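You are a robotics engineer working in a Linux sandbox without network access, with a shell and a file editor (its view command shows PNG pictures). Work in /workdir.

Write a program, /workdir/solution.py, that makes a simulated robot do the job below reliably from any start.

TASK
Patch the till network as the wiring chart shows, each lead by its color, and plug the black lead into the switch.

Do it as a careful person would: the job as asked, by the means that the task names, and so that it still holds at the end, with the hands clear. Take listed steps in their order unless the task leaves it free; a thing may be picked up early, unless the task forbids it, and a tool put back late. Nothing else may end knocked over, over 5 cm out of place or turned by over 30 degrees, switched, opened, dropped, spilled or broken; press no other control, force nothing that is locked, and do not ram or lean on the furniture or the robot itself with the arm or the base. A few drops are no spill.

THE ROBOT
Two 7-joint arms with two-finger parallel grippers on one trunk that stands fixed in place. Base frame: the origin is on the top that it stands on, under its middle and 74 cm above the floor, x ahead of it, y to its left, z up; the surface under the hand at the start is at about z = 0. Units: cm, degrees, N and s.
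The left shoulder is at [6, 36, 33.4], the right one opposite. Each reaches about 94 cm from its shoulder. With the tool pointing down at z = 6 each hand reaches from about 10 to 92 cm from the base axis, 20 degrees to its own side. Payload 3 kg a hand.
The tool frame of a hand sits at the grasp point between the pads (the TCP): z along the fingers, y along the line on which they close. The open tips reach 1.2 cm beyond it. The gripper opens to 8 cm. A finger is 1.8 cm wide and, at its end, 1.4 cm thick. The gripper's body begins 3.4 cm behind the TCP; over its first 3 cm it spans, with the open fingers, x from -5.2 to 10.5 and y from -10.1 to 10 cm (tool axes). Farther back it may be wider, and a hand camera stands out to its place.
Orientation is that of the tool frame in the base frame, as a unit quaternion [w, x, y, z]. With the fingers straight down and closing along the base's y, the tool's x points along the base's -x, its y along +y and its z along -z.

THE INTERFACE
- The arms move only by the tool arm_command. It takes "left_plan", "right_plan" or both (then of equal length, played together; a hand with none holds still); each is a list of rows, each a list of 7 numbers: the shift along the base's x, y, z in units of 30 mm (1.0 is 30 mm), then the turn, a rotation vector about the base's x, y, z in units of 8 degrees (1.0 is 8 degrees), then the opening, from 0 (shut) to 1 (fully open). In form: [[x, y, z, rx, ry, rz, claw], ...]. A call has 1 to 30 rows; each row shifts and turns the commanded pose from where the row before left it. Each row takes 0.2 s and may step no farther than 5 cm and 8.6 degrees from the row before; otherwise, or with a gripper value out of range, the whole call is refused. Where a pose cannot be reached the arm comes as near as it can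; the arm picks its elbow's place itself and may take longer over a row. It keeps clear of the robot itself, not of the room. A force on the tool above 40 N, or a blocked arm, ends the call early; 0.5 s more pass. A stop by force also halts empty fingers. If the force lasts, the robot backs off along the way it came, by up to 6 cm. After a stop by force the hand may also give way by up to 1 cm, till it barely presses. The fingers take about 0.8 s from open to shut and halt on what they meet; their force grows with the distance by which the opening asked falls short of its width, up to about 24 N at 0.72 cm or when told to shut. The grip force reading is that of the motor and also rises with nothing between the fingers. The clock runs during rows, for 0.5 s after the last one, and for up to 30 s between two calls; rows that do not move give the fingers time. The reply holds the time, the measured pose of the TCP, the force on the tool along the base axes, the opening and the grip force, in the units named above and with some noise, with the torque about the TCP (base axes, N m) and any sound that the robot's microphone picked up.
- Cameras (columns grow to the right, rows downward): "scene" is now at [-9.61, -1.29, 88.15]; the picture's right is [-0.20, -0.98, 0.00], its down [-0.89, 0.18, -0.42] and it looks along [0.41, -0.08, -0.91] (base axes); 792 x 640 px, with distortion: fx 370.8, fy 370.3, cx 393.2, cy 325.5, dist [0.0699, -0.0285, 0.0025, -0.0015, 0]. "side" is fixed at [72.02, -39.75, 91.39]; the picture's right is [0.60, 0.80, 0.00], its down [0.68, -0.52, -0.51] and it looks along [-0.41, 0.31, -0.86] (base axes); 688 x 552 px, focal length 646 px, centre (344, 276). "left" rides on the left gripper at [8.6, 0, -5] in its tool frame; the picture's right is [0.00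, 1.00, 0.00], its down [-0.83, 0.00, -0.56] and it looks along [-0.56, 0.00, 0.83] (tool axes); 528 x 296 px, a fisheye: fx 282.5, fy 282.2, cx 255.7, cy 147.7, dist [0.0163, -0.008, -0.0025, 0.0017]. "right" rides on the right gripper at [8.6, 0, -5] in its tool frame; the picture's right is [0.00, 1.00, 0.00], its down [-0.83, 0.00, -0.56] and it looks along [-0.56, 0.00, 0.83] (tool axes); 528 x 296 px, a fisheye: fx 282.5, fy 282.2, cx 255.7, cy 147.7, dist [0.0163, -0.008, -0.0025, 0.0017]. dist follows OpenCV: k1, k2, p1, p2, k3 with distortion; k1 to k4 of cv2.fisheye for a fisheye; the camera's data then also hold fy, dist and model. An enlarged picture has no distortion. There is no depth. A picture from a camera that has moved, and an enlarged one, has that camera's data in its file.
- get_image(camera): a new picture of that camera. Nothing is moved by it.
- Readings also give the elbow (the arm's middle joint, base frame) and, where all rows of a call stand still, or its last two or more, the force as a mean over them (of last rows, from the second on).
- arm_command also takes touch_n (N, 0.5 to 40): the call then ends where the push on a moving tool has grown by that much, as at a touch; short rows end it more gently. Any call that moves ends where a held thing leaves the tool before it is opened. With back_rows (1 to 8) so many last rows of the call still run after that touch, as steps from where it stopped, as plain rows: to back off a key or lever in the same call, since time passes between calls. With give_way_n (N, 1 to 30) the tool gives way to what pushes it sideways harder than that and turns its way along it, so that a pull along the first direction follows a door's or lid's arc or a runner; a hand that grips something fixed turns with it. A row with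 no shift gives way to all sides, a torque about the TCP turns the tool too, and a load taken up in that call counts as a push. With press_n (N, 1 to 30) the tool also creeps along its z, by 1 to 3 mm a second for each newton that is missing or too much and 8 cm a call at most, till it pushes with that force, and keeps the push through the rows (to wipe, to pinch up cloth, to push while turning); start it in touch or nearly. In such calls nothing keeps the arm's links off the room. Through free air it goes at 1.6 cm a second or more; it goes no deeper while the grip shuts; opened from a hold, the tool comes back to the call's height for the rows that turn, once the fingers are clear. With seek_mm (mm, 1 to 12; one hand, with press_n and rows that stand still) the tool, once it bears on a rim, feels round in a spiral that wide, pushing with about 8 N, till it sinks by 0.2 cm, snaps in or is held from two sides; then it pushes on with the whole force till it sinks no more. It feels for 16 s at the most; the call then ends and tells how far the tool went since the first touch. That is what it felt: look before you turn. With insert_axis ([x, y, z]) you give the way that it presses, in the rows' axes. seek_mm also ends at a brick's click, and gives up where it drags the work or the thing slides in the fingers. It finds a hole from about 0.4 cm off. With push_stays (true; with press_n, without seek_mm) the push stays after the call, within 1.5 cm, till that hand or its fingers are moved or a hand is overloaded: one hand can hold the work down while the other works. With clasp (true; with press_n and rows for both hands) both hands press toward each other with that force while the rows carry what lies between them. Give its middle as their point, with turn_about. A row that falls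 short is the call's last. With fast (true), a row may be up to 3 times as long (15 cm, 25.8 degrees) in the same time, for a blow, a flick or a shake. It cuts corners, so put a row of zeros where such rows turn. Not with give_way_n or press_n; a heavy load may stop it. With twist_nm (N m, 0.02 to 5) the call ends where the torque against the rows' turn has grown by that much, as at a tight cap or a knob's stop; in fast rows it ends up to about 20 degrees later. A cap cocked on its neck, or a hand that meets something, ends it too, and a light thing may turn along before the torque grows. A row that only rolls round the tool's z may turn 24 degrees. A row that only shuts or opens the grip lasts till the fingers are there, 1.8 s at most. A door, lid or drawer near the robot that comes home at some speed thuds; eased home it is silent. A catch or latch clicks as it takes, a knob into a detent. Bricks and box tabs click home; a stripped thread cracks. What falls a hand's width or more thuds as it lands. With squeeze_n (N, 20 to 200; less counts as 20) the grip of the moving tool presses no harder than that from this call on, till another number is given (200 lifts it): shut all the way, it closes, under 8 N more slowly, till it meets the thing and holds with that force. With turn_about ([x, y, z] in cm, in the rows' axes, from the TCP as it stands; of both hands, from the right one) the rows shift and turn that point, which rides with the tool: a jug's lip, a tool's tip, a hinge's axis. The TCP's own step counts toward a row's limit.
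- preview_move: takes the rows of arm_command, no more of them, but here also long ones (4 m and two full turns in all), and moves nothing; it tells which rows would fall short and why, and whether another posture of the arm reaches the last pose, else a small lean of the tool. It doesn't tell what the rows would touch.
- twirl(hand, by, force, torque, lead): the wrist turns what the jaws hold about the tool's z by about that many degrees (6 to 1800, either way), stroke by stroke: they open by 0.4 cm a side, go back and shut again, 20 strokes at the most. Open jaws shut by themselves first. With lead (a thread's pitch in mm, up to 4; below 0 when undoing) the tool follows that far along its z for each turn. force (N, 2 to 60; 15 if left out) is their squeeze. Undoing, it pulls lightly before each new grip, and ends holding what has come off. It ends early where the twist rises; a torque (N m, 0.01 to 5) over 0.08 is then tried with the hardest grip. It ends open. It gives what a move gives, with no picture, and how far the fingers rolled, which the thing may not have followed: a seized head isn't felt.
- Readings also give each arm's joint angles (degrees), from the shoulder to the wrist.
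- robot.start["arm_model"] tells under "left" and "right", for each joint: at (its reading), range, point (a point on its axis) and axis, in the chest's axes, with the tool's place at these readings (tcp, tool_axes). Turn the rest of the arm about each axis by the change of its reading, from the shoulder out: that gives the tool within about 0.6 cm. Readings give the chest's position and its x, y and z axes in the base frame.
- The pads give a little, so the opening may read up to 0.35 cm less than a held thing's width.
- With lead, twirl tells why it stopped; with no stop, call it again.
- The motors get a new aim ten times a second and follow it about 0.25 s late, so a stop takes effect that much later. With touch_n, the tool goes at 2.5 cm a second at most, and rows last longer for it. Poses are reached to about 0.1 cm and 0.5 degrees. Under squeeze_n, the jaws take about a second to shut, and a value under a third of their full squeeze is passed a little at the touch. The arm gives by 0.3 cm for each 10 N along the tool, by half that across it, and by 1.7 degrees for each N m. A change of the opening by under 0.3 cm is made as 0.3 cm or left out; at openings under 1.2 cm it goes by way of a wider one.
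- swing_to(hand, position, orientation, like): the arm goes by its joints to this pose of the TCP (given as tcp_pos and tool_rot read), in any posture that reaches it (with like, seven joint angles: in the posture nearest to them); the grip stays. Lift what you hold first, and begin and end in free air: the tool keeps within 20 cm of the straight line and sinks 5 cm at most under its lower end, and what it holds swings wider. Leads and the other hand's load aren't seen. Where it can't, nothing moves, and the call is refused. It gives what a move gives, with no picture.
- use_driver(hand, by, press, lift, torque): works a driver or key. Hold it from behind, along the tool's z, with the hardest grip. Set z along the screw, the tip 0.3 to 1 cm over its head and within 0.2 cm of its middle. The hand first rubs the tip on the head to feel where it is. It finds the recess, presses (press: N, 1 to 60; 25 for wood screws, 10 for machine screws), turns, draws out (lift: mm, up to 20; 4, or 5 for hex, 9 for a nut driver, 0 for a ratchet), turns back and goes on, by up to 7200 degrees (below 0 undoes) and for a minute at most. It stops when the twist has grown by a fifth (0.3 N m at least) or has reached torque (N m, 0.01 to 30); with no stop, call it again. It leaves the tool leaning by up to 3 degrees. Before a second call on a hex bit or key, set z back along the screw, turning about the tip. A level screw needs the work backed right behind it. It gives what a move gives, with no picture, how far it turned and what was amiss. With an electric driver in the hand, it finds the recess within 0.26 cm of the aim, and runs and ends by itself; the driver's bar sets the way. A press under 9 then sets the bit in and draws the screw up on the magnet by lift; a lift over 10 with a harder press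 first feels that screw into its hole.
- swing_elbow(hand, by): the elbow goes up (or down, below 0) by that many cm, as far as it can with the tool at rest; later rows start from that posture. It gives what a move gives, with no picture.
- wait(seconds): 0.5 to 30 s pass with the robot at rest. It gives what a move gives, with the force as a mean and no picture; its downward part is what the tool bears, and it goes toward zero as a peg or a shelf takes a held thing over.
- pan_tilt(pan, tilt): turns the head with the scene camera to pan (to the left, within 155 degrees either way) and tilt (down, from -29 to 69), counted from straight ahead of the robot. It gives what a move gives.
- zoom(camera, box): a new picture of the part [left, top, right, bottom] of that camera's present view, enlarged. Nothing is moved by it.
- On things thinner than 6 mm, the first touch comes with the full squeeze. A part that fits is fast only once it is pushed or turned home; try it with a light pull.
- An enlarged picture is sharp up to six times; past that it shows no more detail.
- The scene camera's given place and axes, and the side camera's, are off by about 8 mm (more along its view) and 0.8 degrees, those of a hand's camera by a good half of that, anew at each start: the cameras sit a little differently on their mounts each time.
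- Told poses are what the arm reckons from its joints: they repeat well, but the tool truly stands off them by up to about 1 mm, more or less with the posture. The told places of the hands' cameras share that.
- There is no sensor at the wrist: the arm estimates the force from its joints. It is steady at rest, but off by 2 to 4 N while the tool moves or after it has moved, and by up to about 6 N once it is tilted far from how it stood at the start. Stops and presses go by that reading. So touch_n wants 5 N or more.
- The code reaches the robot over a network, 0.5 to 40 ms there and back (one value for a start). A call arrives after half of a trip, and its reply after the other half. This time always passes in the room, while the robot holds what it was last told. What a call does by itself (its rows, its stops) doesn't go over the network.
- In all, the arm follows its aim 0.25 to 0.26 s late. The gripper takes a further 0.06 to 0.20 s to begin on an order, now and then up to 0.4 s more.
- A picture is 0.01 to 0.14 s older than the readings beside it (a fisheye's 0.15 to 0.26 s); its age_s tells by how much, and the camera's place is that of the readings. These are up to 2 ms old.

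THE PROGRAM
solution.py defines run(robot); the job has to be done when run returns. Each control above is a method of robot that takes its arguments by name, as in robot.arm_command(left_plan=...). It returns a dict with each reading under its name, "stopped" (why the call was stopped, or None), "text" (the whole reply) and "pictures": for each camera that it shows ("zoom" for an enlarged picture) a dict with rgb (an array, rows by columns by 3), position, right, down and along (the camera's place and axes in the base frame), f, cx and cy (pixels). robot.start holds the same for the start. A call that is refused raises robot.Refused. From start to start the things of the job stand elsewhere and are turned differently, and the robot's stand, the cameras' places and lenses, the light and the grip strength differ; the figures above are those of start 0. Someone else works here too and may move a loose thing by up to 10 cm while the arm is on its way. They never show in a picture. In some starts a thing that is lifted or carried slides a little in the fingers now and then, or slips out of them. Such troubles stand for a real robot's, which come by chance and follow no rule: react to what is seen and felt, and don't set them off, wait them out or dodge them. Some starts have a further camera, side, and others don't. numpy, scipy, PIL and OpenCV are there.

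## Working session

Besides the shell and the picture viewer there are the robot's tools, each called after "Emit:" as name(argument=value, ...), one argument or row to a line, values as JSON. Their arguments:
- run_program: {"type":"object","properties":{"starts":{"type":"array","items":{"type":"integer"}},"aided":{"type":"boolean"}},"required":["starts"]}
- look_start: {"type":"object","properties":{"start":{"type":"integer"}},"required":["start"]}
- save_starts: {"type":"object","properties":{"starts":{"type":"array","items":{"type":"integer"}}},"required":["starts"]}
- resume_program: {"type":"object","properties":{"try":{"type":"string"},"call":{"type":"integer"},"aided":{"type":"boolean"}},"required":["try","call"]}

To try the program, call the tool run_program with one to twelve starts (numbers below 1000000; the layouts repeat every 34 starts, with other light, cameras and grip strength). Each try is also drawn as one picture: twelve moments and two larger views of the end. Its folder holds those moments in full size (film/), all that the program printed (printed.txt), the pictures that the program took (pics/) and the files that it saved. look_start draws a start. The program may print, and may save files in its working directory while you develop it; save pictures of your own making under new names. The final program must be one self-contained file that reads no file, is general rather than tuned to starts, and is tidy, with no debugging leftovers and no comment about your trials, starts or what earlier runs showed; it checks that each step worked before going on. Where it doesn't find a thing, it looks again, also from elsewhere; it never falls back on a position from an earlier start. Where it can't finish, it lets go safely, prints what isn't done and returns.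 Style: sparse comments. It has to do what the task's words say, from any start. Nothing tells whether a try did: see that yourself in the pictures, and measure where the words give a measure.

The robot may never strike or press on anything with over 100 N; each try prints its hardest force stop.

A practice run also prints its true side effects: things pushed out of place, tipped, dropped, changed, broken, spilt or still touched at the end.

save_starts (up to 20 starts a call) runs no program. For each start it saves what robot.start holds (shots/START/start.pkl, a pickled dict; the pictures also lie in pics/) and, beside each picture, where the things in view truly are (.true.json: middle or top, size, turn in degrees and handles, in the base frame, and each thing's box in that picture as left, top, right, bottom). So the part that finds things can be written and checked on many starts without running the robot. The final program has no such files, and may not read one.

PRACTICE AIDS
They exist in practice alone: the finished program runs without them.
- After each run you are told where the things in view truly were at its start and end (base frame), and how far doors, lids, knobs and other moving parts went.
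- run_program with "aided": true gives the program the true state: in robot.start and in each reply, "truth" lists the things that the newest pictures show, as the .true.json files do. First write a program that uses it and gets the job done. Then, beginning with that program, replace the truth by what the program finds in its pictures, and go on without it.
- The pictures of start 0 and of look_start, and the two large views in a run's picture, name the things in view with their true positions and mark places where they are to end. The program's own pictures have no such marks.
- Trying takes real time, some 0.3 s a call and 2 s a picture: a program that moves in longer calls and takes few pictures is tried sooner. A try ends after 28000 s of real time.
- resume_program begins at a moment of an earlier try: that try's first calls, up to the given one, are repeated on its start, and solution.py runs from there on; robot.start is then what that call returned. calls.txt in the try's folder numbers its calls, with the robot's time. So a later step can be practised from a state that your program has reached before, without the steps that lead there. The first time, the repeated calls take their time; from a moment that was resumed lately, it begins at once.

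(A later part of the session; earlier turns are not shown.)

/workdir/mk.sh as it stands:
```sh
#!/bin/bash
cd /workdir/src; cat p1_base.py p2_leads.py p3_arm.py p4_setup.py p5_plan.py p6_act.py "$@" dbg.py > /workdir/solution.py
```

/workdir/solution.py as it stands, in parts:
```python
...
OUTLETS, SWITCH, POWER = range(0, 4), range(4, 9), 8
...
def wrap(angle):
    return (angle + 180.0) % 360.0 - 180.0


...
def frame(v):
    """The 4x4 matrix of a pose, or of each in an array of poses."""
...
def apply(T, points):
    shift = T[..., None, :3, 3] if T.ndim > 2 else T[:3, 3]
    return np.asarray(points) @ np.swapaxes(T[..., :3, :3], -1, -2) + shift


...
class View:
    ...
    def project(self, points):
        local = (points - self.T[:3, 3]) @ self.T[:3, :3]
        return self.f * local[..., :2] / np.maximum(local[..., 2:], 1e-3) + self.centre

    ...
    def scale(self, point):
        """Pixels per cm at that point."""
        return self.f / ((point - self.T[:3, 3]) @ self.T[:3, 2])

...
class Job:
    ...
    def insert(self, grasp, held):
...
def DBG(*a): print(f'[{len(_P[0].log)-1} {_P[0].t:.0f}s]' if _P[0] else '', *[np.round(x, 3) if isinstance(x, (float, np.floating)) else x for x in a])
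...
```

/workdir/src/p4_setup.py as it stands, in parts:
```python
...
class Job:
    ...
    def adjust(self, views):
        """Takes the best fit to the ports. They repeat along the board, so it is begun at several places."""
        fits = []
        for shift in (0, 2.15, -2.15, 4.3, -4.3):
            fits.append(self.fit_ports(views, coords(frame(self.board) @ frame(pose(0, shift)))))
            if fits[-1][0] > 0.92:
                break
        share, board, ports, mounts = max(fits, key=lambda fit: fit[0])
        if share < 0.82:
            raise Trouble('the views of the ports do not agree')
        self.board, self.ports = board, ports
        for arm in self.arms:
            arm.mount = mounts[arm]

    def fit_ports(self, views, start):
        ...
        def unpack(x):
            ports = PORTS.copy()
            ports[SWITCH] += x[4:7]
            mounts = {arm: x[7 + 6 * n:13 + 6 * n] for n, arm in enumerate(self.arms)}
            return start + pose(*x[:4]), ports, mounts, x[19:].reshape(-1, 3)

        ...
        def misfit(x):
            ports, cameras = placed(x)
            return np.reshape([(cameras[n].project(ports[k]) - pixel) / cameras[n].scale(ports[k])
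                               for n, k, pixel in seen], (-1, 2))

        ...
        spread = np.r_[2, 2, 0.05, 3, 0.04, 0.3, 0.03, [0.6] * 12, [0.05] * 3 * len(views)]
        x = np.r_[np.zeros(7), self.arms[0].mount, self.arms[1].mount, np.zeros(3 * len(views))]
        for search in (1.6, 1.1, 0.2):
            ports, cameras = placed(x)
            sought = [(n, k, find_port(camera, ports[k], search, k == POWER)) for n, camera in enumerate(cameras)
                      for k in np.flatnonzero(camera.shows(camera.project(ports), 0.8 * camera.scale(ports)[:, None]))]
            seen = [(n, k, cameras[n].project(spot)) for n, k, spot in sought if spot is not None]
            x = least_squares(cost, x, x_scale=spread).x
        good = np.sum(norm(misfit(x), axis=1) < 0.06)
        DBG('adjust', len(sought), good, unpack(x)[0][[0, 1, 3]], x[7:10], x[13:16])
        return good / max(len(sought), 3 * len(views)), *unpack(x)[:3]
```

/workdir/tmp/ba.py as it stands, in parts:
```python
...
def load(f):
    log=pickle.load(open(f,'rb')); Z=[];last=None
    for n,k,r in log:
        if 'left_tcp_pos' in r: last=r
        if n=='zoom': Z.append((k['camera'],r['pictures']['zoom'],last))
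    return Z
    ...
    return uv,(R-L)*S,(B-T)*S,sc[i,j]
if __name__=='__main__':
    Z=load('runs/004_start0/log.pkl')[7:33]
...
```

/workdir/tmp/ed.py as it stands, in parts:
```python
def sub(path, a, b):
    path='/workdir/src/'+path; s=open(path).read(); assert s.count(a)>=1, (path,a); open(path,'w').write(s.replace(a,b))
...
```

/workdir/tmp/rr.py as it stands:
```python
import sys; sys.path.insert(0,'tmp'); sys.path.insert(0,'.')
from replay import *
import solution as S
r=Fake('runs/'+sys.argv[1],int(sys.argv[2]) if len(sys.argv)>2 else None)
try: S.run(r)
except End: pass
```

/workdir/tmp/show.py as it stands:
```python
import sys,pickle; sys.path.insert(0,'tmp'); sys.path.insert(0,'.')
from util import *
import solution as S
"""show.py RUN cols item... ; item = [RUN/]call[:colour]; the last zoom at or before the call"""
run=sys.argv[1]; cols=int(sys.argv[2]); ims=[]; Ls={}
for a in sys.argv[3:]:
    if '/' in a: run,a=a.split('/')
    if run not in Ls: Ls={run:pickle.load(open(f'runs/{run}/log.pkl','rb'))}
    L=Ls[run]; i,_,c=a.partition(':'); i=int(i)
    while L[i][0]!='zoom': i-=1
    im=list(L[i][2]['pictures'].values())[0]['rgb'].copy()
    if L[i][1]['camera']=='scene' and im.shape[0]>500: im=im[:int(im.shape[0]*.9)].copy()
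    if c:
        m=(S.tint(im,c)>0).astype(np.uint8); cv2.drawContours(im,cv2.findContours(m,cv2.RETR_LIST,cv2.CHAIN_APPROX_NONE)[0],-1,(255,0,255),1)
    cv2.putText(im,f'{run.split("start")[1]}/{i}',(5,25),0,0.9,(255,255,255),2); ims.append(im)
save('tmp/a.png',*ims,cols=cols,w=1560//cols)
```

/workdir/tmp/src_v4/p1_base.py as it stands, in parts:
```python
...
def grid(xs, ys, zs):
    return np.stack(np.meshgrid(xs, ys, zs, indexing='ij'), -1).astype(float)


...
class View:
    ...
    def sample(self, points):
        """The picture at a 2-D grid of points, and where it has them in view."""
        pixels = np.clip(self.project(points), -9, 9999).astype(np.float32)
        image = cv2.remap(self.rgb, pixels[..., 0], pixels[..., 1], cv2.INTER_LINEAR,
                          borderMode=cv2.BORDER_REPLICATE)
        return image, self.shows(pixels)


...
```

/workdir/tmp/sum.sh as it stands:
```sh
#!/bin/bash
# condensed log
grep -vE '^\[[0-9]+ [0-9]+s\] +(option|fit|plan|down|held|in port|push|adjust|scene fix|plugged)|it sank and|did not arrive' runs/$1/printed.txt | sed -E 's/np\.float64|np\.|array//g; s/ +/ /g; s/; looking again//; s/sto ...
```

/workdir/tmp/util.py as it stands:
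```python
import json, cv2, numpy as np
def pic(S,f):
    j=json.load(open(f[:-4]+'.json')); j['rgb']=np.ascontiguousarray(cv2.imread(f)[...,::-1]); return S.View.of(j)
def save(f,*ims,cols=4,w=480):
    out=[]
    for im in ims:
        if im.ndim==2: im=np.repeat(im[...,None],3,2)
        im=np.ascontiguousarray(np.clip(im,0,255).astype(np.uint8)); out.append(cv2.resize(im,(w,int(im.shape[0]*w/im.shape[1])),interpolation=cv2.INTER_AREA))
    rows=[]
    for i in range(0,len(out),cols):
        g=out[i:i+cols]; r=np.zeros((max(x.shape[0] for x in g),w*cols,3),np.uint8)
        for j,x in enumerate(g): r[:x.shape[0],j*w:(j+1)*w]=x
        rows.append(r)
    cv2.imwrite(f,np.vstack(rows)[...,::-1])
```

```bash
cd /workdir && cat > tmp/v1.py <<'E'
import sys,pickle,glob; sys.path.insert(0,'.'); sys.path.insert(0,'tmp')
from util import *
from solution import *
ims=[]
for f in sorted(glob.glob('tmp/bench_*.pkl')):
    for d in pickle.load(open(f,'rb')):
        if d['truth'] is None: continue
        e=wrap(d['got'][3]-d['truth'][3])
        odd=abs(e)>25 or d['truth'][2]>0.76
        print(d['run'],d['call'],d['colour'],d['got'],round(d['match'],2),d['truth'],'ODD' if odd else '', round(View(d['rgb'],d['f'],d['centre'],d['T']).scale(d['got'][:3])))
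E
python tmp/v1.py | grep -c . ; python tmp/v1.py | grep ODD | cut -c1-170
```

```text
252
017_start18 163 red [ -28.13  -58.62    1.03 -100.56    6.01   33.89] 0.49 [-27.77 -57.27   1.21  74.07   5.  ] ODD 21
017_start18 166 red [ -28.28  -58.84    0.74 -100.76    2.39   16.04] 0.48 [-27.77 -57.27   1.21  74.07   5.  ] ODD 43
017_start18 201 red [-25.97 -47.08   0.91 -99.27   4.15  30.46] 0.71 [-25.81 -45.96   1.11  77.07   3.  ] ODD 21
017_start18 209 red [-25.95 -47.04   0.95 -98.97   3.06  29.41] 0.75 [-25.81 -45.96   1.11  77.07   3.  ] ODD 44
017_start18 219 red [-26.06 -46.89   0.7  -99.54   1.42  24.37] 0.76 [-25.81 -45.96   1.11  77.07   3.  ] ODD 23
017_start18 222 red [-26.1  -46.85   0.77 -99.55   1.25  22.67] 0.7 [-25.81 -45.96   1.11  77.07   3.  ] ODD 50
017_start18 236 red [-26.24 -47.11   0.97 -99.7    0.55 -33.25] 0.56 [-25.89 -45.97   1.21  75.07   5.  ] ODD 21
017_start18 239 red [-26.19 -47.19   0.87 -98.39  -1.69 -22.76] 0.57 [-25.89 -45.97   1.21  75.07   5.  ] ODD 44
017_start18 332 red [-19.92 -50.9    0.78 -82.74  -0.1   -0.51] 0.83 [-20.02 -49.84   0.71  97.07   1.  ] ODD 21
017_start18 335 red [-19.89 -50.92   0.73 -82.88  -0.29  -0.45] 1.0 [-20.02 -49.84   0.71  97.07   1.  ] ODD 44
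017_start27 188 yellow [ -9.15 -32.23   0.57 -59.38  -3.72  -0.48] 0.94 [ -9.36 -32.2    0.81 -58.96  -8.  ] ODD 20
017_start27 191 yellow [ -9.24 -32.16   0.72 -59.76  -7.84   0.05] 0.96 [ -9.36 -32.2    0.81 -58.96  -8.  ] ODD 43
017_start27 345 green [ -7.01 -15.34   0.66  -2.92  -4.67  -1.23] 0.85 [ -7.18 -15.32   0.81  -2.96  -6.  ] ODD 23
017_start27 348 green [ -6.97 -15.32   0.62  -2.75  -4.74  -0.13] 1.0 [ -7.18 -15.32   0.81  -2.96  -6.  ] ODD 48
017_start29 563 green [ -6.42  -3.67   0.58  42.33 -11.11   0.55] 0.99 [ -6.47  -3.84   0.78  42.01 -14.  ] ODD 22
017_start29 566 green [ -6.38  -3.61   0.56  42.28 -12.51   0.77] 1.0 [ -6.47  -3.84   0.78  42.01 -14.  ] ODD 47
017_start29 653 green [-13.81 -41.42   0.73 -86.39  -5.15  -2.05] 0.8 [-13.87 -41.54   0.78 -85.99  -6.  ] ODD 23
017_start29 656 green [-13.76 -41.52   0.61 -86.02  -2.92  -0.24] 1.0 [-13.87 -41.54   0.78 -85.99  -6.  ] ODD 48
017_start29 680 green [-13.05 -40.78   0.73 -84.72  -6.2   -1.76] 0.82 [-13.06 -40.94   0.78 -84.99  -7.  ] ODD 23
017_start29 683 green [-13.04 -40.9    0.61 -84.53  -5.52  -0.41] 1.0 [-13.06 -40.94   0.78 -84.99  -7.  ] ODD 48
017_start4 313 green [-12.5  -50.43   0.49 -77.33   4.86   0.89] 0.77 [ -13.35  -49.6     0.79 -164.86    0.  ] ODD 22
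017_start4 316 green [-12.45 -50.63   0.45 -76.13   9.86  -0.56] 0.96 [ -13.35  -49.6     0.79 -164.86    0.  ] ODD 48
017_start4 390 green [ -7.83 -45.99   0.39 -27.94  10.79  -0.4 ] 0.85 [  -8.96  -45.97    0.79 -117.86    1.  ] ODD 22
017_start4 393 green [ -7.72 -46.09   0.39 -27.68   9.14   0.01] 0.92 [  -8.96  -45.97    0.79 -117.86    1.  ] ODD 47
017_start9 328 yellow [-7.6  -5.45  0.51 13.75  2.08 -1.58] 0.82 [ -8.45  -6.26   0.99 -76.05 -15.  ] ODD 22
017_start9 330 yellow [-7.46 -5.46  0.49 12.93  1.94 -1.61] 0.93 [ -8.45  -6.26   0.99 -76.05 -15.  ] ODD 47
017_start9 339 yellow [-7.77 -5.55  0.63 14.38  1.2  -1.29] 0.84 [ -8.45  -6.26   0.99 -76.05 -15.  ] ODD 21
017_start9 341 yellow [-7.62 -5.58  0.57 14.43  2.47 -1.09] 0.89 [ -8.45  -6.26   0.99 -76.05 -15.  ] ODD 45
017_start9 350 yellow [-7.57 -5.44  0.5  13.78  2.85 -1.37] 0.81 [ -8.45  -6.26   0.99 -76.05 -15.  ] ODD 22
017_start9 352 yellow [-7.46 -5.45  0.48 12.78  1.48 -1.86] 0.92 [ -8.45  -6.26   0.99 -76.05 -15.  ] ODD 47
017_start9 361 yellow [-8.38 -5.69  0.39 12.66  0.97  1.45] 0.82 [ -8.45  -6.26   0.99 -76.05 -15.  ] ODD 23
017_start9 363 yellow [-8.67 -5.76  0.43 14.53 -1.58 -3.63] 0.87 [ -8.45  -6.26   0.99 -76.05 -15.  ] ODD 50
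017_start9 372 yellow [-7.73 -5.39  0.59 13.53 -6.03 -0.13] 0.83 [ -8.45  -6.26   0.99 -76.05 -15.  ] ODD 22
017_start9 375 yellow [-7.62 -5.49  0.61 16.17 -6.35  2.54] 0.63 [ -8.45  -6.26   0.99 -76.05 -15.  ] ODD 46
017_start9 388 yellow [-7.78 -5.56  0.5  12.45  2.29 -0.81] 0.83 [ -8.67  -6.37   0.99 -78.05 -14.  ] ODD 22
017_start9 390 yellow [-7.67 -5.55  0.53 11.71  1.48 -1.57] 0.91 [ -8.67  -6.37   0.99 -78.05 -14.  ] ODD 47
017_start9 410 yellow [-7.85 -5.71  0.53 12.45  1.76 -1.13] 0.81 [ -8.67  -6.37   0.99 -78.05 -14.  ] ODD 21
017_start9 412 yellow [-7.77 -5.71  0.58 12.7   2.59 -1.37] 0.88 [ -8.67  -6.37   0.99 -78.05 -14.  ] ODD 45
017_start9 421 yellow [-7.71 -5.64  0.48 13.76  0.79 -5.33] 0.73 [ -8.67  -6.37   0.99 -78.05 -14.  ] ODD 22
017_start9 424 yellow [-7.6  -5.6   0.5  14.12 -2.87 -2.27] 0.83 [ -8.67  -6.37   0.99 -78.05 -14.  ] ODD 46
017_start9 437 yellow [-8.32 -5.95  0.62 11.06 -5.51  1.27] 0.85 [ -8.57  -6.47   0.99 -78.05 -14.  ] ODD 24
017_start9 439 yellow [-8.71 -6.01  0.46 12.41 -1.04 -3.29] 0.87 [ -8.57  -6.47   0.99 -78.05 -14.  ] ODD 50
017_start9 464 yellow [-7.55 -5.7   0.49 11.43  2.56 -1.12] 0.86 [ -8.47  -6.47   0.99 -78.05 -15.  ] ODD 22
017_start9 466 yellow [-7.44 -5.7   0.51 11.05  0.39 -1.45] 0.88 [ -8.47  -6.47   0.99 -78.05 -15.  ] ODD 47
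017_start9 487 yellow [-7.67 -5.81  0.55 11.91  2.06 -1.12] 0.84 [ -8.47  -6.47   0.99 -78.05 -15.  ] ODD 21
017_start9 489 yellow [-7.56 -5.78  0.56 11.92  3.13 -1.3 ] 0.89 [ -8.47  -6.47   0.99 -78.05 -15.  ] ODD 45
017_start9 509 yellow [-7.57 -5.69  0.47 10.91  3.44 -1.38] 0.83 [ -8.47  -6.47   0.99 -78.05 -15.  ] ODD 22
017_start9 511 yellow [-7.42 -5.7   0.51 11.2   0.72 -1.55] 0.89 [ -8.47  -6.47   0.99 -78.05 -15.  ] ODD 47
017_start9 520 yellow [-8.26 -5.92  0.62 11.16 -4.7   1.02] 0.85 [ -8.47  -6.47   0.99 -78.05 -15.  ] ODD 24
017_start9 522 yellow [-8.61 -6.    0.45 12.43 -1.49 -3.29] 0.9 [ -8.47  -6.47   0.99 -78.05 -15.  ] ODD 50
017_start9 552 red [-17.07 -10.8    0.96  67.49  -0.15  27.25] 0.81 [-17.07 -10.82   0.99  66.95   0.  ] ODD 23
017_start9 555 red [-16.98 -10.86   0.84  65.86   2.2  -27.02] 0.69 [-17.07 -10.82   0.99  66.95   0.  ] ODD 48
017_start9 616 yellow [-1.62 -6.6   0.55 10.55 -0.97 -6.84] 0.95 [ -2.27  -7.34   0.99 -67.05 -13.  ] ODD 21
017_start9 619 yellow [-1.5  -6.64  0.59 11.14 -0.68 -4.21] 0.98 [ -2.27  -7.34   0.99 -67.05 -13.  ] ODD 46
017_start9 632 yellow [-1.6  -6.65  0.56 10.83 -3.39 -6.74] 0.95 [ -2.26  -7.33   0.99 -66.05 -13.  ] ODD 21
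017_start9 635 yellow [-1.44 -6.62  0.53 11.42 -1.85 -3.78] 0.99 [ -2.26  -7.33   0.99 -66.05 -13.  ] ODD 43
017_start9 681 yellow [-1.59 -6.57  0.51  8.44  0.2  -3.82] 0.95 [ -2.37  -7.24   0.99 -67.05 -14.  ] ODD 22
017_start9 684 yellow [-1.54 -6.52  0.59  8.84 -0.26 -3.92] 0.98 [ -2.37  -7.24   0.99 -67.05 -14.  ] ODD 46
017_start9 746 yellow [ -3.6  -12.78   0.64   1.71   5.73  22.75] 0.35 [ -4.32 -12.83   1.19 -14.05 -17.  ] ODD 22
017_start9 749 yellow [ -4.09 -12.65   0.9    3.   -14.26 -36.9 ] 0.44 [ -4.32 -12.83   1.19 -14.05 -17.  ] ODD 51
017_start9 758 yellow [ -4.04 -12.67   0.71   3.63 -14.17  42.38] 0.71 [ -4.32 -12.83   1.19 -14.05 -17.  ] ODD 22
017_start9 761 yellow [ -4.1  -12.69   0.96   3.18 -12.37 -35.62] 0.48 [ -4.32 -12.83   1.19 -14.05 -17.  ] ODD 45
017_start9 775 yellow [ -4.36 -12.82   0.77  -2.83  -9.6    6.04] 0.5 [ -4.13 -12.84   1.19 -15.05 -17.  ] ODD 24
017_start9 778 yellow [ -4.56 -12.92   0.8   -4.51  -9.01  -1.47] 0.53 [ -4.13 -12.84   1.19 -15.05 -17.  ] ODD 54
017_start9 818 yellow [ -3.5  -12.94   0.77  -1.67 -14.02 -38.07] 0.48 [ -3.73 -13.06   1.19 -17.05 -17.  ] ODD 23
017_start9 821 yellow [ -3.46 -12.96   0.96  -2.57  -9.9  -32.78] 0.44 [ -3.73 -13.06   1.19 -17.05 -17.  ] ODD 49
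017_start9 851 yellow [ -3.27 -12.91   0.71  -2.3  -13.56  40.08] 0.85 [ -3.53 -13.06   1.19 -17.05 -16.  ] ODD 22
017_start9 854 yellow [ -3.34 -12.87   0.84  -2.25 -13.5   40.26] 0.52 [ -3.53 -13.06   1.19 -17.05 -16.  ] ODD 45
017_start9 879 yellow [ -3.45 -13.06   0.77  -6.47 -10.18   7.81] 0.55 [ -3.53 -12.97   1.19 -18.05 -17.  ] ODD 23
017_start9 882 yellow [ -3.84 -13.09   0.72  -6.26   3.19   1.81] 0.44 [ -3.53 -12.97   1.19 -18.05 -17.  ] ODD 49
017_start9 896 yellow [ -3.21 -13.16   0.71  -4.29 -13.83 -37.34] 0.47 [ -3.44 -13.29   1.19 -20.05 -17.  ] ODD 21
017_start9 899 yellow [ -3.16 -13.17   0.92  -5.2  -10.66 -31.62] 0.72 [ -3.44 -13.29   1.19 -20.05 -17.  ] ODD 44
017_start9 912 yellow [ -3.81 -13.54   0.75  -4.96 -13.13  39.5 ] 0.64 [ -4.04 -13.69   1.19 -20.05 -17.  ] ODD 23
017_start9 915 yellow [ -3.47 -13.46   0.78  -4.46  -0.97 -21.08] 0.47 [ -4.04 -13.69   1.19 -20.05 -17.  ] ODD 47
017_start9 929 yellow [ -3.78 -13.41   0.73  -4.41 -12.48 -36.93] 0.42 [ -4.04 -13.58   1.19 -19.05 -17.  ] ODD 22
017_start9 932 yellow [ -3.73 -13.44   0.9   -5.46 -10.29 -28.41] 0.69 [ -4.04 -13.58   1.19 -19.05 -17.  ] ODD 46
017_start9 945 yellow [ -3.62 -14.15   0.7   -8.55 -13.27  39.09] 0.83 [ -3.95 -14.22   1.19 -23.05 -17.  ] ODD 22
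017_start9 948 yellow [ -3.73 -14.12   0.84  -8.74 -13.9   39.9 ] 0.53 [ -3.95 -14.22   1.19 -23.05 -17.  ] ODD 45
017_start9 962 yellow [ -4.21 -14.33   0.8  -12.9   -4.21   1.36] 0.45 [ -3.95 -14.22   1.19 -23.05 -17.  ] ODD 24
017_start9 965 yellow [ -4.31 -14.32   0.81 -13.47  -9.59  -0.78] 0.54 [ -3.95 -14.22   1.19 -23.05 -17.  ] ODD 54
017_start9 995 yellow [ -3.25 -14.07   0.76  -8.51 -12.34  39.13] 0.7 [ -3.55 -14.12   1.19 -23.05 -16.  ] ODD 23
017_start9 998 yellow [ -2.86 -14.03   0.8   -7.97  -0.17 -19.07] 0.47 [ -3.55 -14.12   1.19 -23.05 -16.  ] ODD 47
017_start9 1012 yellow [ -3.17 -13.99   0.69  -8.92 -10.81 -35.75] 0.47 [ -3.45 -14.12   1.19 -23.05 -16.  ] ODD 21
017_start9 1015 yellow [ -3.11 -14.05   0.87 -10.41  -7.79 -25.45] 0.7 [ -3.45 -14.12   1.19 -23.05 -16.  ] ODD 44
017_start9 1028 yellow [ -3.33 -15.72   0.97 -17.34 -10.17 -26.8 ] 0.57 [ -3.49 -15.79   1.19 -31.05 -16.  ] ODD 23
017_start9 1031 yellow [ -3.7  -15.91   0.73 -20.    -3.22  -0.81] 0.51 [ -3.49 -15.79   1.19 -31.05 -16.  ] ODD 49
```

```bash
cd /workdir && python - <<'E'
import sys; sys.path.insert(0,'tmp')
from ed import *
sub('p4_setup.py','''        good = np.sum(norm(misfit(x), axis=1) < 0.06)
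        DBG('adjust', len(sought), good, unpack(x)[0][[0, 1, 3]], x[7:10], x[13:16])
        return good / max(len(sought), 3 * len(views)), *unpack(x)[:3]
''','''        good = sum(k != POWER and gap < 0.06 for (_, k, _), gap in zip(seen, norm(misfit(x), axis=1)))
        DBG('adjust', sum(k != POWER for _, k, _ in sought), good, unpack(x)[0][[0, 1, 3]], x[7:10], x[13:16])
        return good / max(sum(k != POWER for _, k, _ in sought), 3 * len(views)), *unpack(x)[:3]
''')
sub('p4_setup.py','if fits[-1][0] > 0.92:','if fits[-1][0] > 0.9:')
sub('p4_setup.py','if share < 0.82:','if share < 0.8:')
E
./mk.sh; for s in 7:26 8:41 29:41 2:40 17:40 18:39; do python tmp/rr.py 017_start${s%:*} ${s#*:} 2>&1 | tail -7; done
cat > tmp/v2.py <<'E'
import sys,pickle,glob; sys.path.insert(0,'.'); sys.path.insert(0,'tmp')
from util import *
from solution import *
D={}
for f in sorted(glob.glob('tmp/bench_*.pkl')):
    for d in pickle.load(open(f,'rb')): D[d['run'].split('start')[1]+'/'+str(d['call'])]=d
def crop(d,r=3.6):
    v=View(d['rgb'],d['f'],d['centre'],d['T']); c=apply(frame(d['got']),[-1.2,0,0]); p=v.project(c); s=int(v.scale(c)*r)
    im=cv2.getRectSubPix(v.rgb,(2*s,2*s),tuple(map(float,p))); return cv2.resize(im,(300,300),interpolation=cv2.INTER_CUBIC)
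if __name__=='__main__':
    ims=[]
    for k in sys.argv[1:]:
        im=crop(D[k]); cv2.putText(im,k,(5,20),0,0.6,(255,255,255),2); ims.append(im)
    save('tmp/a.png',*ims,cols=5,w=300)
E
python tmp/v2.py 4/316 4/393 9/330 9/363 9/619 9/555 9/749 9/778 18/209 18/239 18/335 27/191 27/348 29/566 29/656
```

```text
[26 26s] adjust 15 12 [25.79  1.77 44.65] [0.12 0.03 0.49] [ 0.  0. -0.]
[26 26s] adjust 14 14 [22.85  4.69 44.72] [0.11 0.03 0.49] [ 0.  0. -0.]
real 1 cpu 2 calls 27
[26 28s] adjust 16 14 [39.36 57.17  0.16] [-0. -0. -0.] [ 0.01  0.75 -0.74]
[26 28s] adjust 15 7 [34.   59.27 -0.22] [-0.  0.  0.] [ 0.08 -3.58 -4.73]
[26 28s] adjust 12 1 [38.57 53.57 -0.23] [ 0.  0. -0.] [ 0.12 -0.01  0.04]
[26 28s] adjust 13 11 [39.32 61.39  0.2 ] [ 0. -0.  0.] [ 0.02  0.72 -0.74]
[26 28s] adjust 13 11 [39.37 52.97  0.16] [0. 0. 0.] [ 0.    0.73 -0.74]
[40 48s] adjust 32 30 [39.33 57.13  0.08] [0.45 0.11 0.27] [ 0.01  0.69 -0.79]
real 3 cpu 4 calls 42
[26 28s] adjust 16 16 [39.54 22.2  -0.01] [ 0. -0.  0.] [-0.1   0.05  1.28]
[41 51s] adjust 32 32 [39.51 22.24 -0.01] [ 0.07 -0.41  1.03] [-0.07  0.04  1.26]
real 2 cpu 2 calls 42
[25 28s] adjust 17 16 [39.41 17.14 -0.04] [-0.  0.  0.] [ 0.21 -0.1  -0.35]
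[40 50s] adjust 33 32 [39.37 17.09  0.  ] [ 0.16 -0.3   0.28] [ 0.16 -0.12 -0.36]
real 2 cpu 3 calls 41
[25 28s] adjust 17 16 [39.39 17.15  0.05] [ 0.  0. -0.] [0.06 0.41 0.82]
[40 50s] adjust 34 32 [39.52 17.1  -0.04] [ 0.04  0.19 -0.19] [0.03 0.48 0.86]
real 2 cpu 3 calls 41
[25 28s] adjust 17 16 [39.28 37.23  0.08] [ 0.19  0.33 -0.66] [-0. -0.  0.]
[39 50s] adjust 33 32 [39.41 37.21 -0.07] [ 0.19  0.37 -0.61] [-0.47  0.74 -0.61]
real 2 cpu 3 calls 40
```

View /workdir/tmp/a.png

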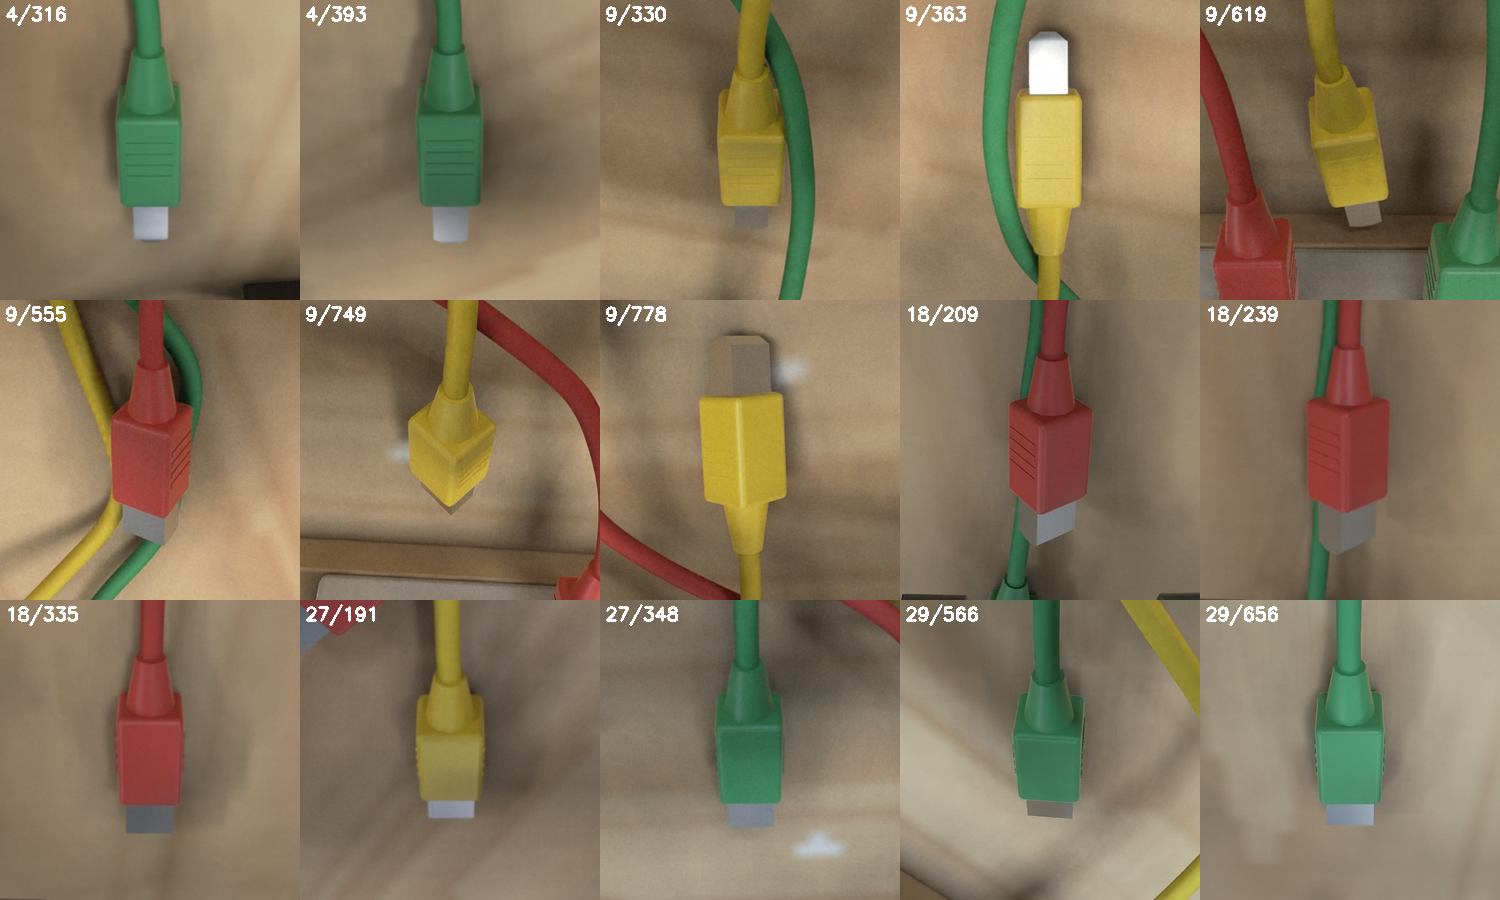

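```bash
cd /workdir && cat > tmp/t_rib.py <<'E'
import sys; sys.path.insert(0,'tmp')
from v2 import *
def patch(v,p,xs,ys,z):
    pts=apply(frame(p),grid(xs,ys,[z])[:,:,0].reshape(-1,3)).reshape(len(xs),len(ys),3)
    return v.sample(pts)[0]
if __name__=='__main__':
  ims=[]
  for k in sys.argv[1:]:
    d=D[k]; v=View(d['rgb'],d['f'],d['centre'],d['T'])
    im=patch(v,d['got'],np.arange(-2.8,0.2,0.015),np.arange(-1,1,0.015),0.71)
    im2=patch(v,d['got'],np.arange(0.2,1.7,0.015),np.arange(-1,1,0.015),0.47)
    im=np.vstack([im,im2]); cv2.putText(im,k,(2,12),0,0.45,(255,255,255),1); ims.append(im)
  save('tmp/a.png',*ims,cols=10,w=156)
E
python tmp/t_rib.py 4/316 4/393 9/330 9/341 9/363 9/375 9/424 9/439 9/619 9/635 9/555 9/749 9/778 18/209 18/239 18/335 27/191 27/348 29/566 29/656; grep -hE ' width ' runs/01[67]*/printed.txt | awk '{print $NF}' | sort -n | uniq -c | tr '\n' ';'; for r in runs/01[67]*; do echo $r $(grep -hE ' width 1' $r/printed.txt | awk '{print $NF}'); done
```

```text
      4 0.0;      1 0.28;      7 0.36;      1 0.37;      5 0.38;      1 0.39;     13 0.4;      1 0.41;      3 0.42;      1 0.43;      2 1.33;      2 1.38;      1 1.39;     11 1.4;     27 1.41;      2 1.42;     27 1.43;     82 1.44;      7 1.46;      2 1.47;      1 1.5;      1 1.58;      1 1.89;      2 1.9;      1 1.92;      5 1.93;      3 1.95;runs/016_start0 1.44 1.47 1.44 1.5 1.46 1.44 1.46 1.44
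runs/016_start1 1.4 1.4 1.4 1.4 1.43 1.43 1.4
runs/016_start11 1.38 1.43 1.43 1.43 1.43 1.43 1.43
runs/016_start27 1.44 1.44 1.44 1.4 1.44 1.4 1.44 1.44 1.44 1.44 1.44 1.42 1.44 1.44 1.44 1.44 1.44 1.44 1.44 1.44 1.44 1.44
runs/017_start10 1.44 1.41 1.41 1.41 1.44 1.44 1.41
runs/017_start17 1.41 1.41 1.41 1.44 1.44 1.41 1.44
runs/017_start18 1.43 1.46 1.46 1.92 1.89 1.46 1.43 1.46 1.46 1.43
runs/017_start2 1.41 1.41 1.43 1.41 1.41 1.43 1.41
runs/017_start24 1.44 1.44 1.44 1.44 1.44 1.44 1.42
runs/017_start27 1.44 1.44 1.44 1.44 1.44 1.4 1.44 1.44 1.44 1.44
runs/017_start29 1.43 1.43 1.41 1.41 1.43 1.41 1.41 1.41 1.58 1.41 1.43 1.39 1.43 1.43 1.43
runs/017_start3 1.41 1.41 1.41 1.43 1.43 1.47 1.41
runs/017_start4 1.41 1.41 1.41 1.41 1.43 1.33 1.33
runs/017_start7 1.44 1.44 1.44 1.44 1.44 1.44 1.44 1.44 1.44 1.44 1.44 1.44 1.44 1.44 1.44 1.44 1.44 1.44 1.44 1.44 1.44 1.44 1.44 1.44 1.44 1.44 1.44 1.44 1.44 1.44
runs/017_start8 1.44 1.44 1.44 1.44 1.4 1.44 1.44 1.44 1.4 1.44
runs/017_start9 1.43 1.4 1.43 1.43 1.38 1.93 1.9 1.43 1.95 1.93 1.9 1.95 1.93 1.93 1.95 1.93
```

View /workdir/tmp/a.png

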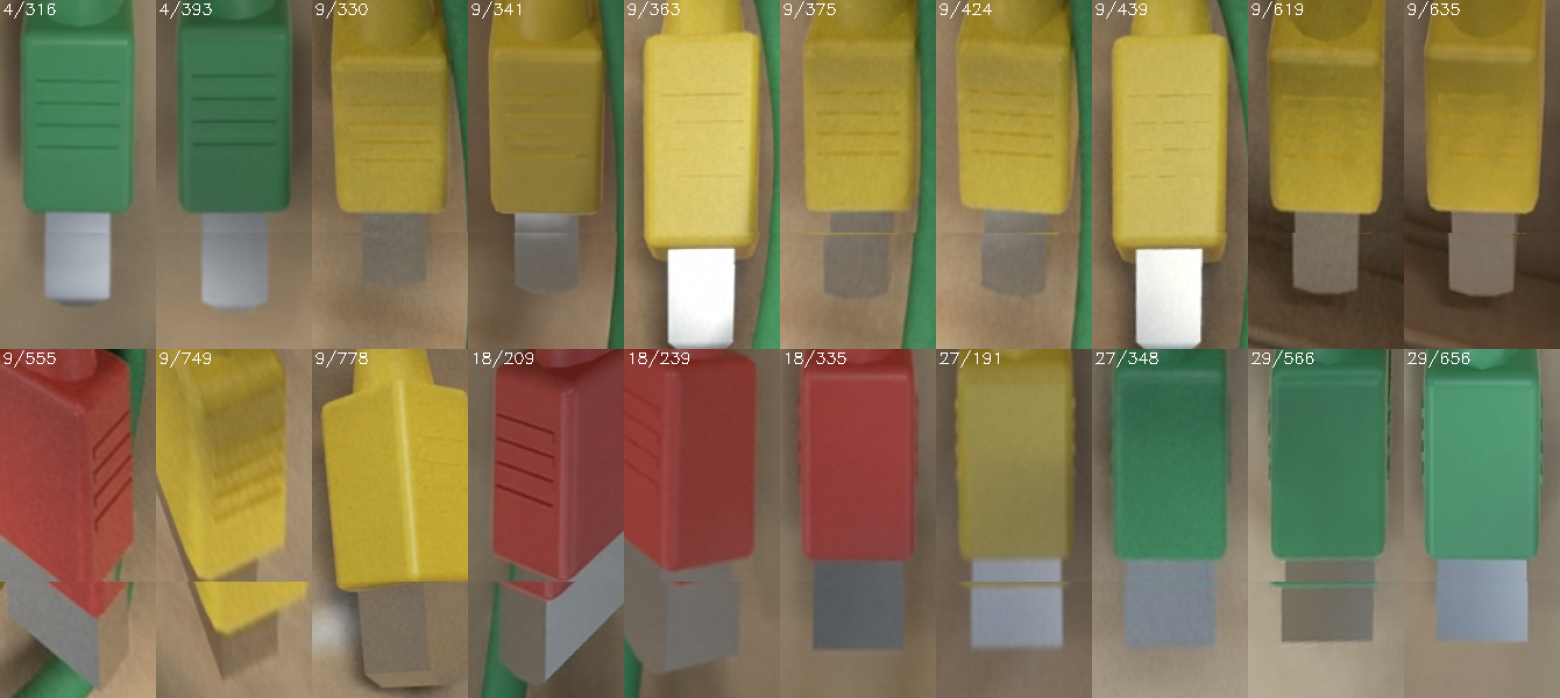

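```bash
cd /workdir && cat > tmp/t_rib2.py <<'E'
import sys; sys.path.insert(0,'tmp')
from t_rib import *
def nose(v,p):
    ys=np.arange(-0.9,0.901,0.02)
    im=patch(v,p,np.arange(0.6,1.05,0.03),ys,0.47).astype(np.float32)
    e=norm(ndi.gaussian_filter1d(np.log(im+10).mean(0),1.2,axis=0,order=1),axis=1)
    e=ndi.maximum_filter1d(e,3)
    def s(h): return max(np.sqrt(e[45+c-h]*e[45+c+h]) for c in range(-5,6))
    return s(21),s(29)
def ribs(v,p):
    im=patch(v,p,np.arange(-2.05,-0.45,0.02),np.arange(-0.4,0.41,0.03),0.71).astype(np.float32)
    pr=np.log(im+10).mean((1,2)); pr=pr-ndi.gaussian_filter1d(pr,5,mode='nearest')
    x=np.arange(len(pr))*0.02
    return max(abs(np.sum(pr*np.exp(2j*np.pi*x/P)))/len(pr) for P in (0.25,0.27,0.29,0.31,0.33,0.35))*1000
rows=[]
for k,d in D.items():
    v=View(d['rgb'],d['f'],d['centre'],d['T'])
    if v.scale(d['got'][:3])<33 or d['colour']=='black' or d['truth'] is None: continue
    e=abs(wrap(2*(d['got'][3]-d['truth'][3])))/2
    a,b=nose(v,d['got'])
    rows.append((e>45,round(np.log(a/b),2),k,d['colour'],round(a,3),round(b,3),round(ribs(v,d['got']),1),round(d['got'][5]),round(d['match'],2),d['truth'][2].round(2)))
rows.sort()
for r in rows:
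    if r[0] or r[1]>-0.8 or r[6]>1.5: print(*r)
print(len(rows))
E
python tmp/t_rib2.py
```

```text
False -2.33 27/171 red 0.03 0.312 1.6 1 1.0 0.71
False -1.81 24/245 green 0.023 0.14 1.6 0 1.0 0.71
False -1.71 18/209 red 0.013 0.071 10.4 29 0.75 1.11
False -1.7 18/222 red 0.003 0.016 3.5 23 0.7 1.11
False -1.41 3/251 red 0.038 0.156 1.6 0 0.86 0.72
False -1.24 24/51 red 0.058 0.2 1.8 0 0.98 0.71
False -1.16 29/554 red 0.03 0.096 2.4 -2 0.58 0.68
False -0.58 9/555 red 0.031 0.055 1.9 -27 0.69 0.99
False -0.52 9/854 yellow 0.019 0.032 0.5 40 0.52 1.19
False -0.5 9/915 yellow 0.006 0.01 2.2 -21 0.47 1.19
False -0.47 29/521 red 0.037 0.06 1.0 -2 0.61 0.68
False 0.08 18/166 red 0.049 0.045 2.5 16 0.48 1.21
False 0.09 29/532 red 0.08 0.073 0.5 -1 0.69 0.68
False 0.2 9/778 yellow 0.054 0.044 0.8 -1 0.53 1.19
False 0.35 9/998 yellow 0.008 0.005 2.5 -19 0.47 1.19
False 0.43 9/1015 yellow 0.012 0.008 1.2 -25 0.7 1.19
False 0.45 9/749 yellow 0.068 0.043 2.6 -37 0.44 1.19
False 0.59 9/821 yellow 0.036 0.02 0.8 -33 0.44 1.19
False 0.63 9/965 yellow 0.084 0.045 0.5 -1 0.54 1.19
False 0.67 9/882 yellow 0.096 0.049 0.3 2 0.44 1.19
False 0.77 9/1031 yellow 0.069 0.032 0.6 -1 0.51 1.19
False 0.79 9/932 yellow 0.028 0.013 2.8 -28 0.69 1.19
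False 1.05 9/899 yellow 0.028 0.01 2.0 -32 0.72 1.19
False 1.11 9/761 yellow 0.065 0.021 2.1 -36 0.48 1.19
False 1.12 18/239 red 0.029 0.009 0.8 -23 0.57 1.21
True -0.67 9/375 yellow 0.059 0.116 13.7 3 0.63 0.99
True 0.15 9/352 yellow 0.027 0.024 10.0 -2 0.92 0.99
True 0.3 9/330 yellow 0.031 0.023 9.0 -2 0.93 0.99
True 0.92 9/390 yellow 0.037 0.015 10.7 -2 0.91 0.99
True 1.02 9/466 yellow 0.035 0.013 8.5 -1 0.88 0.99
True 1.03 9/341 yellow 0.044 0.016 6.0 -1 0.89 0.99
True 1.04 9/424 yellow 0.055 0.019 12.0 -2 0.83 0.99
True 1.16 9/511 yellow 0.039 0.012 9.8 -2 0.89 0.99
True 1.23 9/412 yellow 0.052 0.015 4.7 -1 0.88 0.99
True 1.25 9/489 yellow 0.043 0.012 4.7 -1 0.89 0.99
True 1.45 9/619 yellow 0.24 0.056 7.5 -4 0.98 0.99
True 1.5 9/439 yellow 0.548 0.122 4.4 -3 0.87 0.99
True 1.69 9/522 yellow 0.56 0.103 3.9 -3 0.9 0.99
True 1.87 9/684 yellow 0.227 0.035 7.9 -4 0.98 0.99
True 1.9 4/393 green 0.117 0.018 19.9 0 0.92 0.79
True 1.9 9/363 yellow 0.529 0.079 3.8 -4 0.87 0.99
True 1.94 4/316 green 0.166 0.024 14.7 -1 0.96 0.79
True 1.95 9/635 yellow 0.271 0.038 7.9 -4 0.99 0.99
118
```

```bash
cd /workdir && for s in 9 29; do echo == $s; tmp/sum.sh 017_start$s 135 | grep -vE 'destinations|depth|width' | head -48; done; grep -hE '\] DO ' runs/017_start{2,3,8,10,17,18,24,27}/printed.txt | awk '{print $6, $NF}' | sort | uniq -c
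```

```text
== 9
[45 59s] DO yellow 6 plug left [-11.73 -44.05 1.33 -98.79 0. 0. ] True
[71 100s] DO yellow 0 drag right [-1.51 0.08 2.62 0. 5. 0. ] False
[87 126s] DO yellow 0 drag right [-1.2 0.35 2.62 0. 5. 0. ] False
 # 99  9 (right hand): the force on the tool passed its limit at 73 N 
[103 149s] DO yellow 0 drag right [-2.25 0.67 2.62 0. 5. 0. ] False
[119 176s] DO yellow 0 drag right [-6.27 0.21 2.62 25. 5. 0. ] False
the yellow lead cannot be taken that way
[130 195s] DO green 1 plug right [ -8.24 -11.42 2.06 104.52 0. -5. ] True
[156 236s] DO green 4 drag left [ -3.12 -43.44 2.62 0. 5. 0. ] False
[172 260s] DO green 4 plug left [ -7.93 -43.18 1.77 -78.45 0. 9. ] True
[198 303s] DO red 7 plug left [-11.66 -34.52 1.33 -85.4 0. 0. ] True
[224 345s] DO red 2 cable right [-11.73 -9.34 1.26 81.45 0. 0. ] False
the red lead cannot be taken that way
[235 363s] DO red 2 cable right [-11.73 -9.34 1.26 261.45 0. 0. ] False
the red lead cannot be taken that way
[246 382s] DO red 2 cable right [-13.72 -24.15 1.26 84.45 0. 0. ] False
[267 417s] DO yellow 0 cable right [-8.14 -0.82 1.26 35.11 0. 0. ] False
[302 473s] DO yellow 0 cable right [-10.36 -7.48 1.26 9.33 0. 0. ] False
 # 320 None ['heard: thud, thud']
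[323 503s] DO yellow 0 plug right [-9.09 -5.75 1.85 13.18 0. 0. ] True
the yellow lead cannot be taken that way
[334 520s] DO yellow 0 plug left [ -8.93 -5.73 1.99 12.92 -10. 0. ] True
the yellow lead cannot be taken that way
[345 538s] DO yellow 0 plug right [-9.09 -5.75 1.85 13.18 0. 0. ] True
the yellow lead cannot be taken that way
[356 556s] DO yellow 0 plug right [ -9.29 -5.81 1.99 192.92 -10. 0. ] False
the yellow lead cannot be taken that way
[367 574s] DO yellow 0 drag right [-8.87 -5.73 2.62 25. 5. 0. ] False
 # 379  4 (right hand): the force on the tool passed its limit at 40 N 
[383 598s] DO yellow 0 plug right [-9.26 -5.81 1.85 12.5 0. 0. ] True
the yellow lead cannot be taken that way
[394 616s] DO red 2 cable right [-21.15 -7.05 1.42 97.55 12. 0. ] False
the red lead cannot be taken that way
[405 634s] DO yellow 0 plug left [ -9.08 -5.77 1.99 12.5 -10. 0. ] True
the yellow lead cannot be taken that way
[416 654s] DO yellow 0 drag right [-9.03 -5.73 2.62 0. 5. 0. ] False
 # 427  7 (right hand): the force on the tool changed by as much as was asked []
the fingers did not get down to the yellow lead
[432 675s] DO yellow 0 plug right [ -9.31 -5.97 1.99 192.73 -10. 0. ] False
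the yellow lead cannot be taken that way
[443 694s] DO red 2 cable right [-18.06 -23.44 1.26 88.35 0. 0. ] False
 # 454  7 (right hand): the force on the tool changed by as much as was asked []
 # 455  2 (right hand): the force on the tool changed by as much as was asked []
the fingers did not get down to the red lead
[459 719s] DO yellow 0 plug right [-9.1 -5.92 1.85 12. 0. 0. ] True
the yellow lead cannot be taken that way
[470 737s] DO yellow 0 cable right [-17.88 -7.82 1.53 8.79 -25. 0. ] False
the yellow lead cannot be taken that way
== 29
[46 59s] DO yellow 0 plug right [-22.3 -5.16 1.43 140. 7. 0. ] True
 # 59  6 (right hand): the held thing left the tool []
[63 85s] DO yellow 0 plug right [-20.78 -3.58 1.43 131.25 7. 0. ] True
the yellow plug does not go into TILL
 # 102  6 (right hand): the force on the tool changed by as much as was asked []
[107 181s] DO yellow 0 plug right [-12.29 5.25 1.33 68.41 0. 0. ] True
the yellow plug does not go into TILL
 # 146  6 (right hand): the force on the tool changed by as much as was asked []
[151 275s] DO yellow 6 plug left [ -6.77 -38.29 1.77 -67.12 0. 9. ] True
 # 188 None ['heard: snap']
[195 371s] DO yellow 0 plug right [-12.39 4.86 1.33 253.86 0. 0. ] False
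[216 407s] DO yellow 0 plug right [-13.15 1.2 1.33 71.14 0. 0. ] True
the yellow plug does not go into TILL
[260 500s] DO yellow 0 plug right [-11.09 0.77 1.33 42.69 0. 0. ] True
[298 562s] DO red 2 drag right [-9.98 -5.47 2.62 0. 5. 0. ] False
the fingers did not get down to the red lead
[325 607s] DO red 7 plug left [ -18.07 -49.07 2.03 -102.32 14. 0. ] True
[351 648s] DO red 2 drag right [-8.15 0.19 2.62 0. 5. 0. ] False
[367 675s] DO green 1 plug right [-10.73 -10.09 1.85 75.17 0. 0. ] True
 # 383  11 (right hand): the force on the tool changed by as much as was asked []
 # 385  10 (right hand): the force on the tool changed by as much as was asked []
[390 714s] DO red 2 cable right [-13.54 -21.24 1.26 65.63 0. 0. ] False
[411 746s] DO red 2 drag left [-10.64 -5.62 2.62 0. 5. 0. ] False
 # 422  7 (left hand): the force on the tool changed by as much as was asked []
[440 794s] DO red 2 cable right [-18.54 -21.9 1.26 84.67 0. 0. ] False
the red lead cannot be taken that way
[463 835s] DO green 1 plug right [-7.24 -5.17 1.77 38.04 0. -9. ] True
 # 473  7 (right hand): the force on the tool changed by as much as was asked []
the fingers did not get down to the green lead
[478 856s] DO red 2 drag right [-11.89 -6.53 2.62 0. 5. 0. ] False
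the fingers did not get down to the red lead
[493 877s] DO red 2 cable right [-19.4 -27.41 1.26 101. 0. 0. ] False
[514 909s] DO red 2 plug right [-14.13 -9.63 1.85 57.33 0. 0. ] True
the red lead cannot be taken that way
[525 926s] DO red 2 plug left [ -14.14 -9.62 1.85 -122.73 0. 0. ] False
the red lead cannot be taken that way
[536 944s] DO red 2 plug left [-14.06 -9.49 1.99 57.73 -10. 0. ] True
the red lead cannot be taken that way
[547 962s] DO red 2 plug right [-14.14 -9.64 1.85 237.31 0. 0. ] False
the red lead cannot be taken that way
[558 981s] DO green 1 plug left [-7.25 -4.46 2.06 43.86 0. -5. ] True
[583 1021s] DO green 4 plug left [-21.71 -39.36 1.43 -84.83 7. 0. ] True
[622 1118s] DO red 2 plug right [-14.2 -9.46 1.85 51.82 0. 0. ] True
[648 1154s] DO green 4 plug left [-13.75 -39.93 1.33 -87. 0. 0. ] True
[675 1202s] DO green 4 plug left [-13.02 -39.3 1.33 -86.11 0. 0. ] True
[726 1275s] DO black 8 plug left [ -6.51 -50.05 1.33 16.36 0. 0. ] True
the black plug is no longer there
[740 1303s] DO black 8 plug right [ -6.53 -50.07 1.33 15.77 0. 0. ] True
     14 cable False
     16 drag False
      8 plug False
     62 plug True
```

```bash
cd /workdir && python tmp/show.py 017_start9 3 250 295 324 408 546 612
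```

```text
(no output)
```

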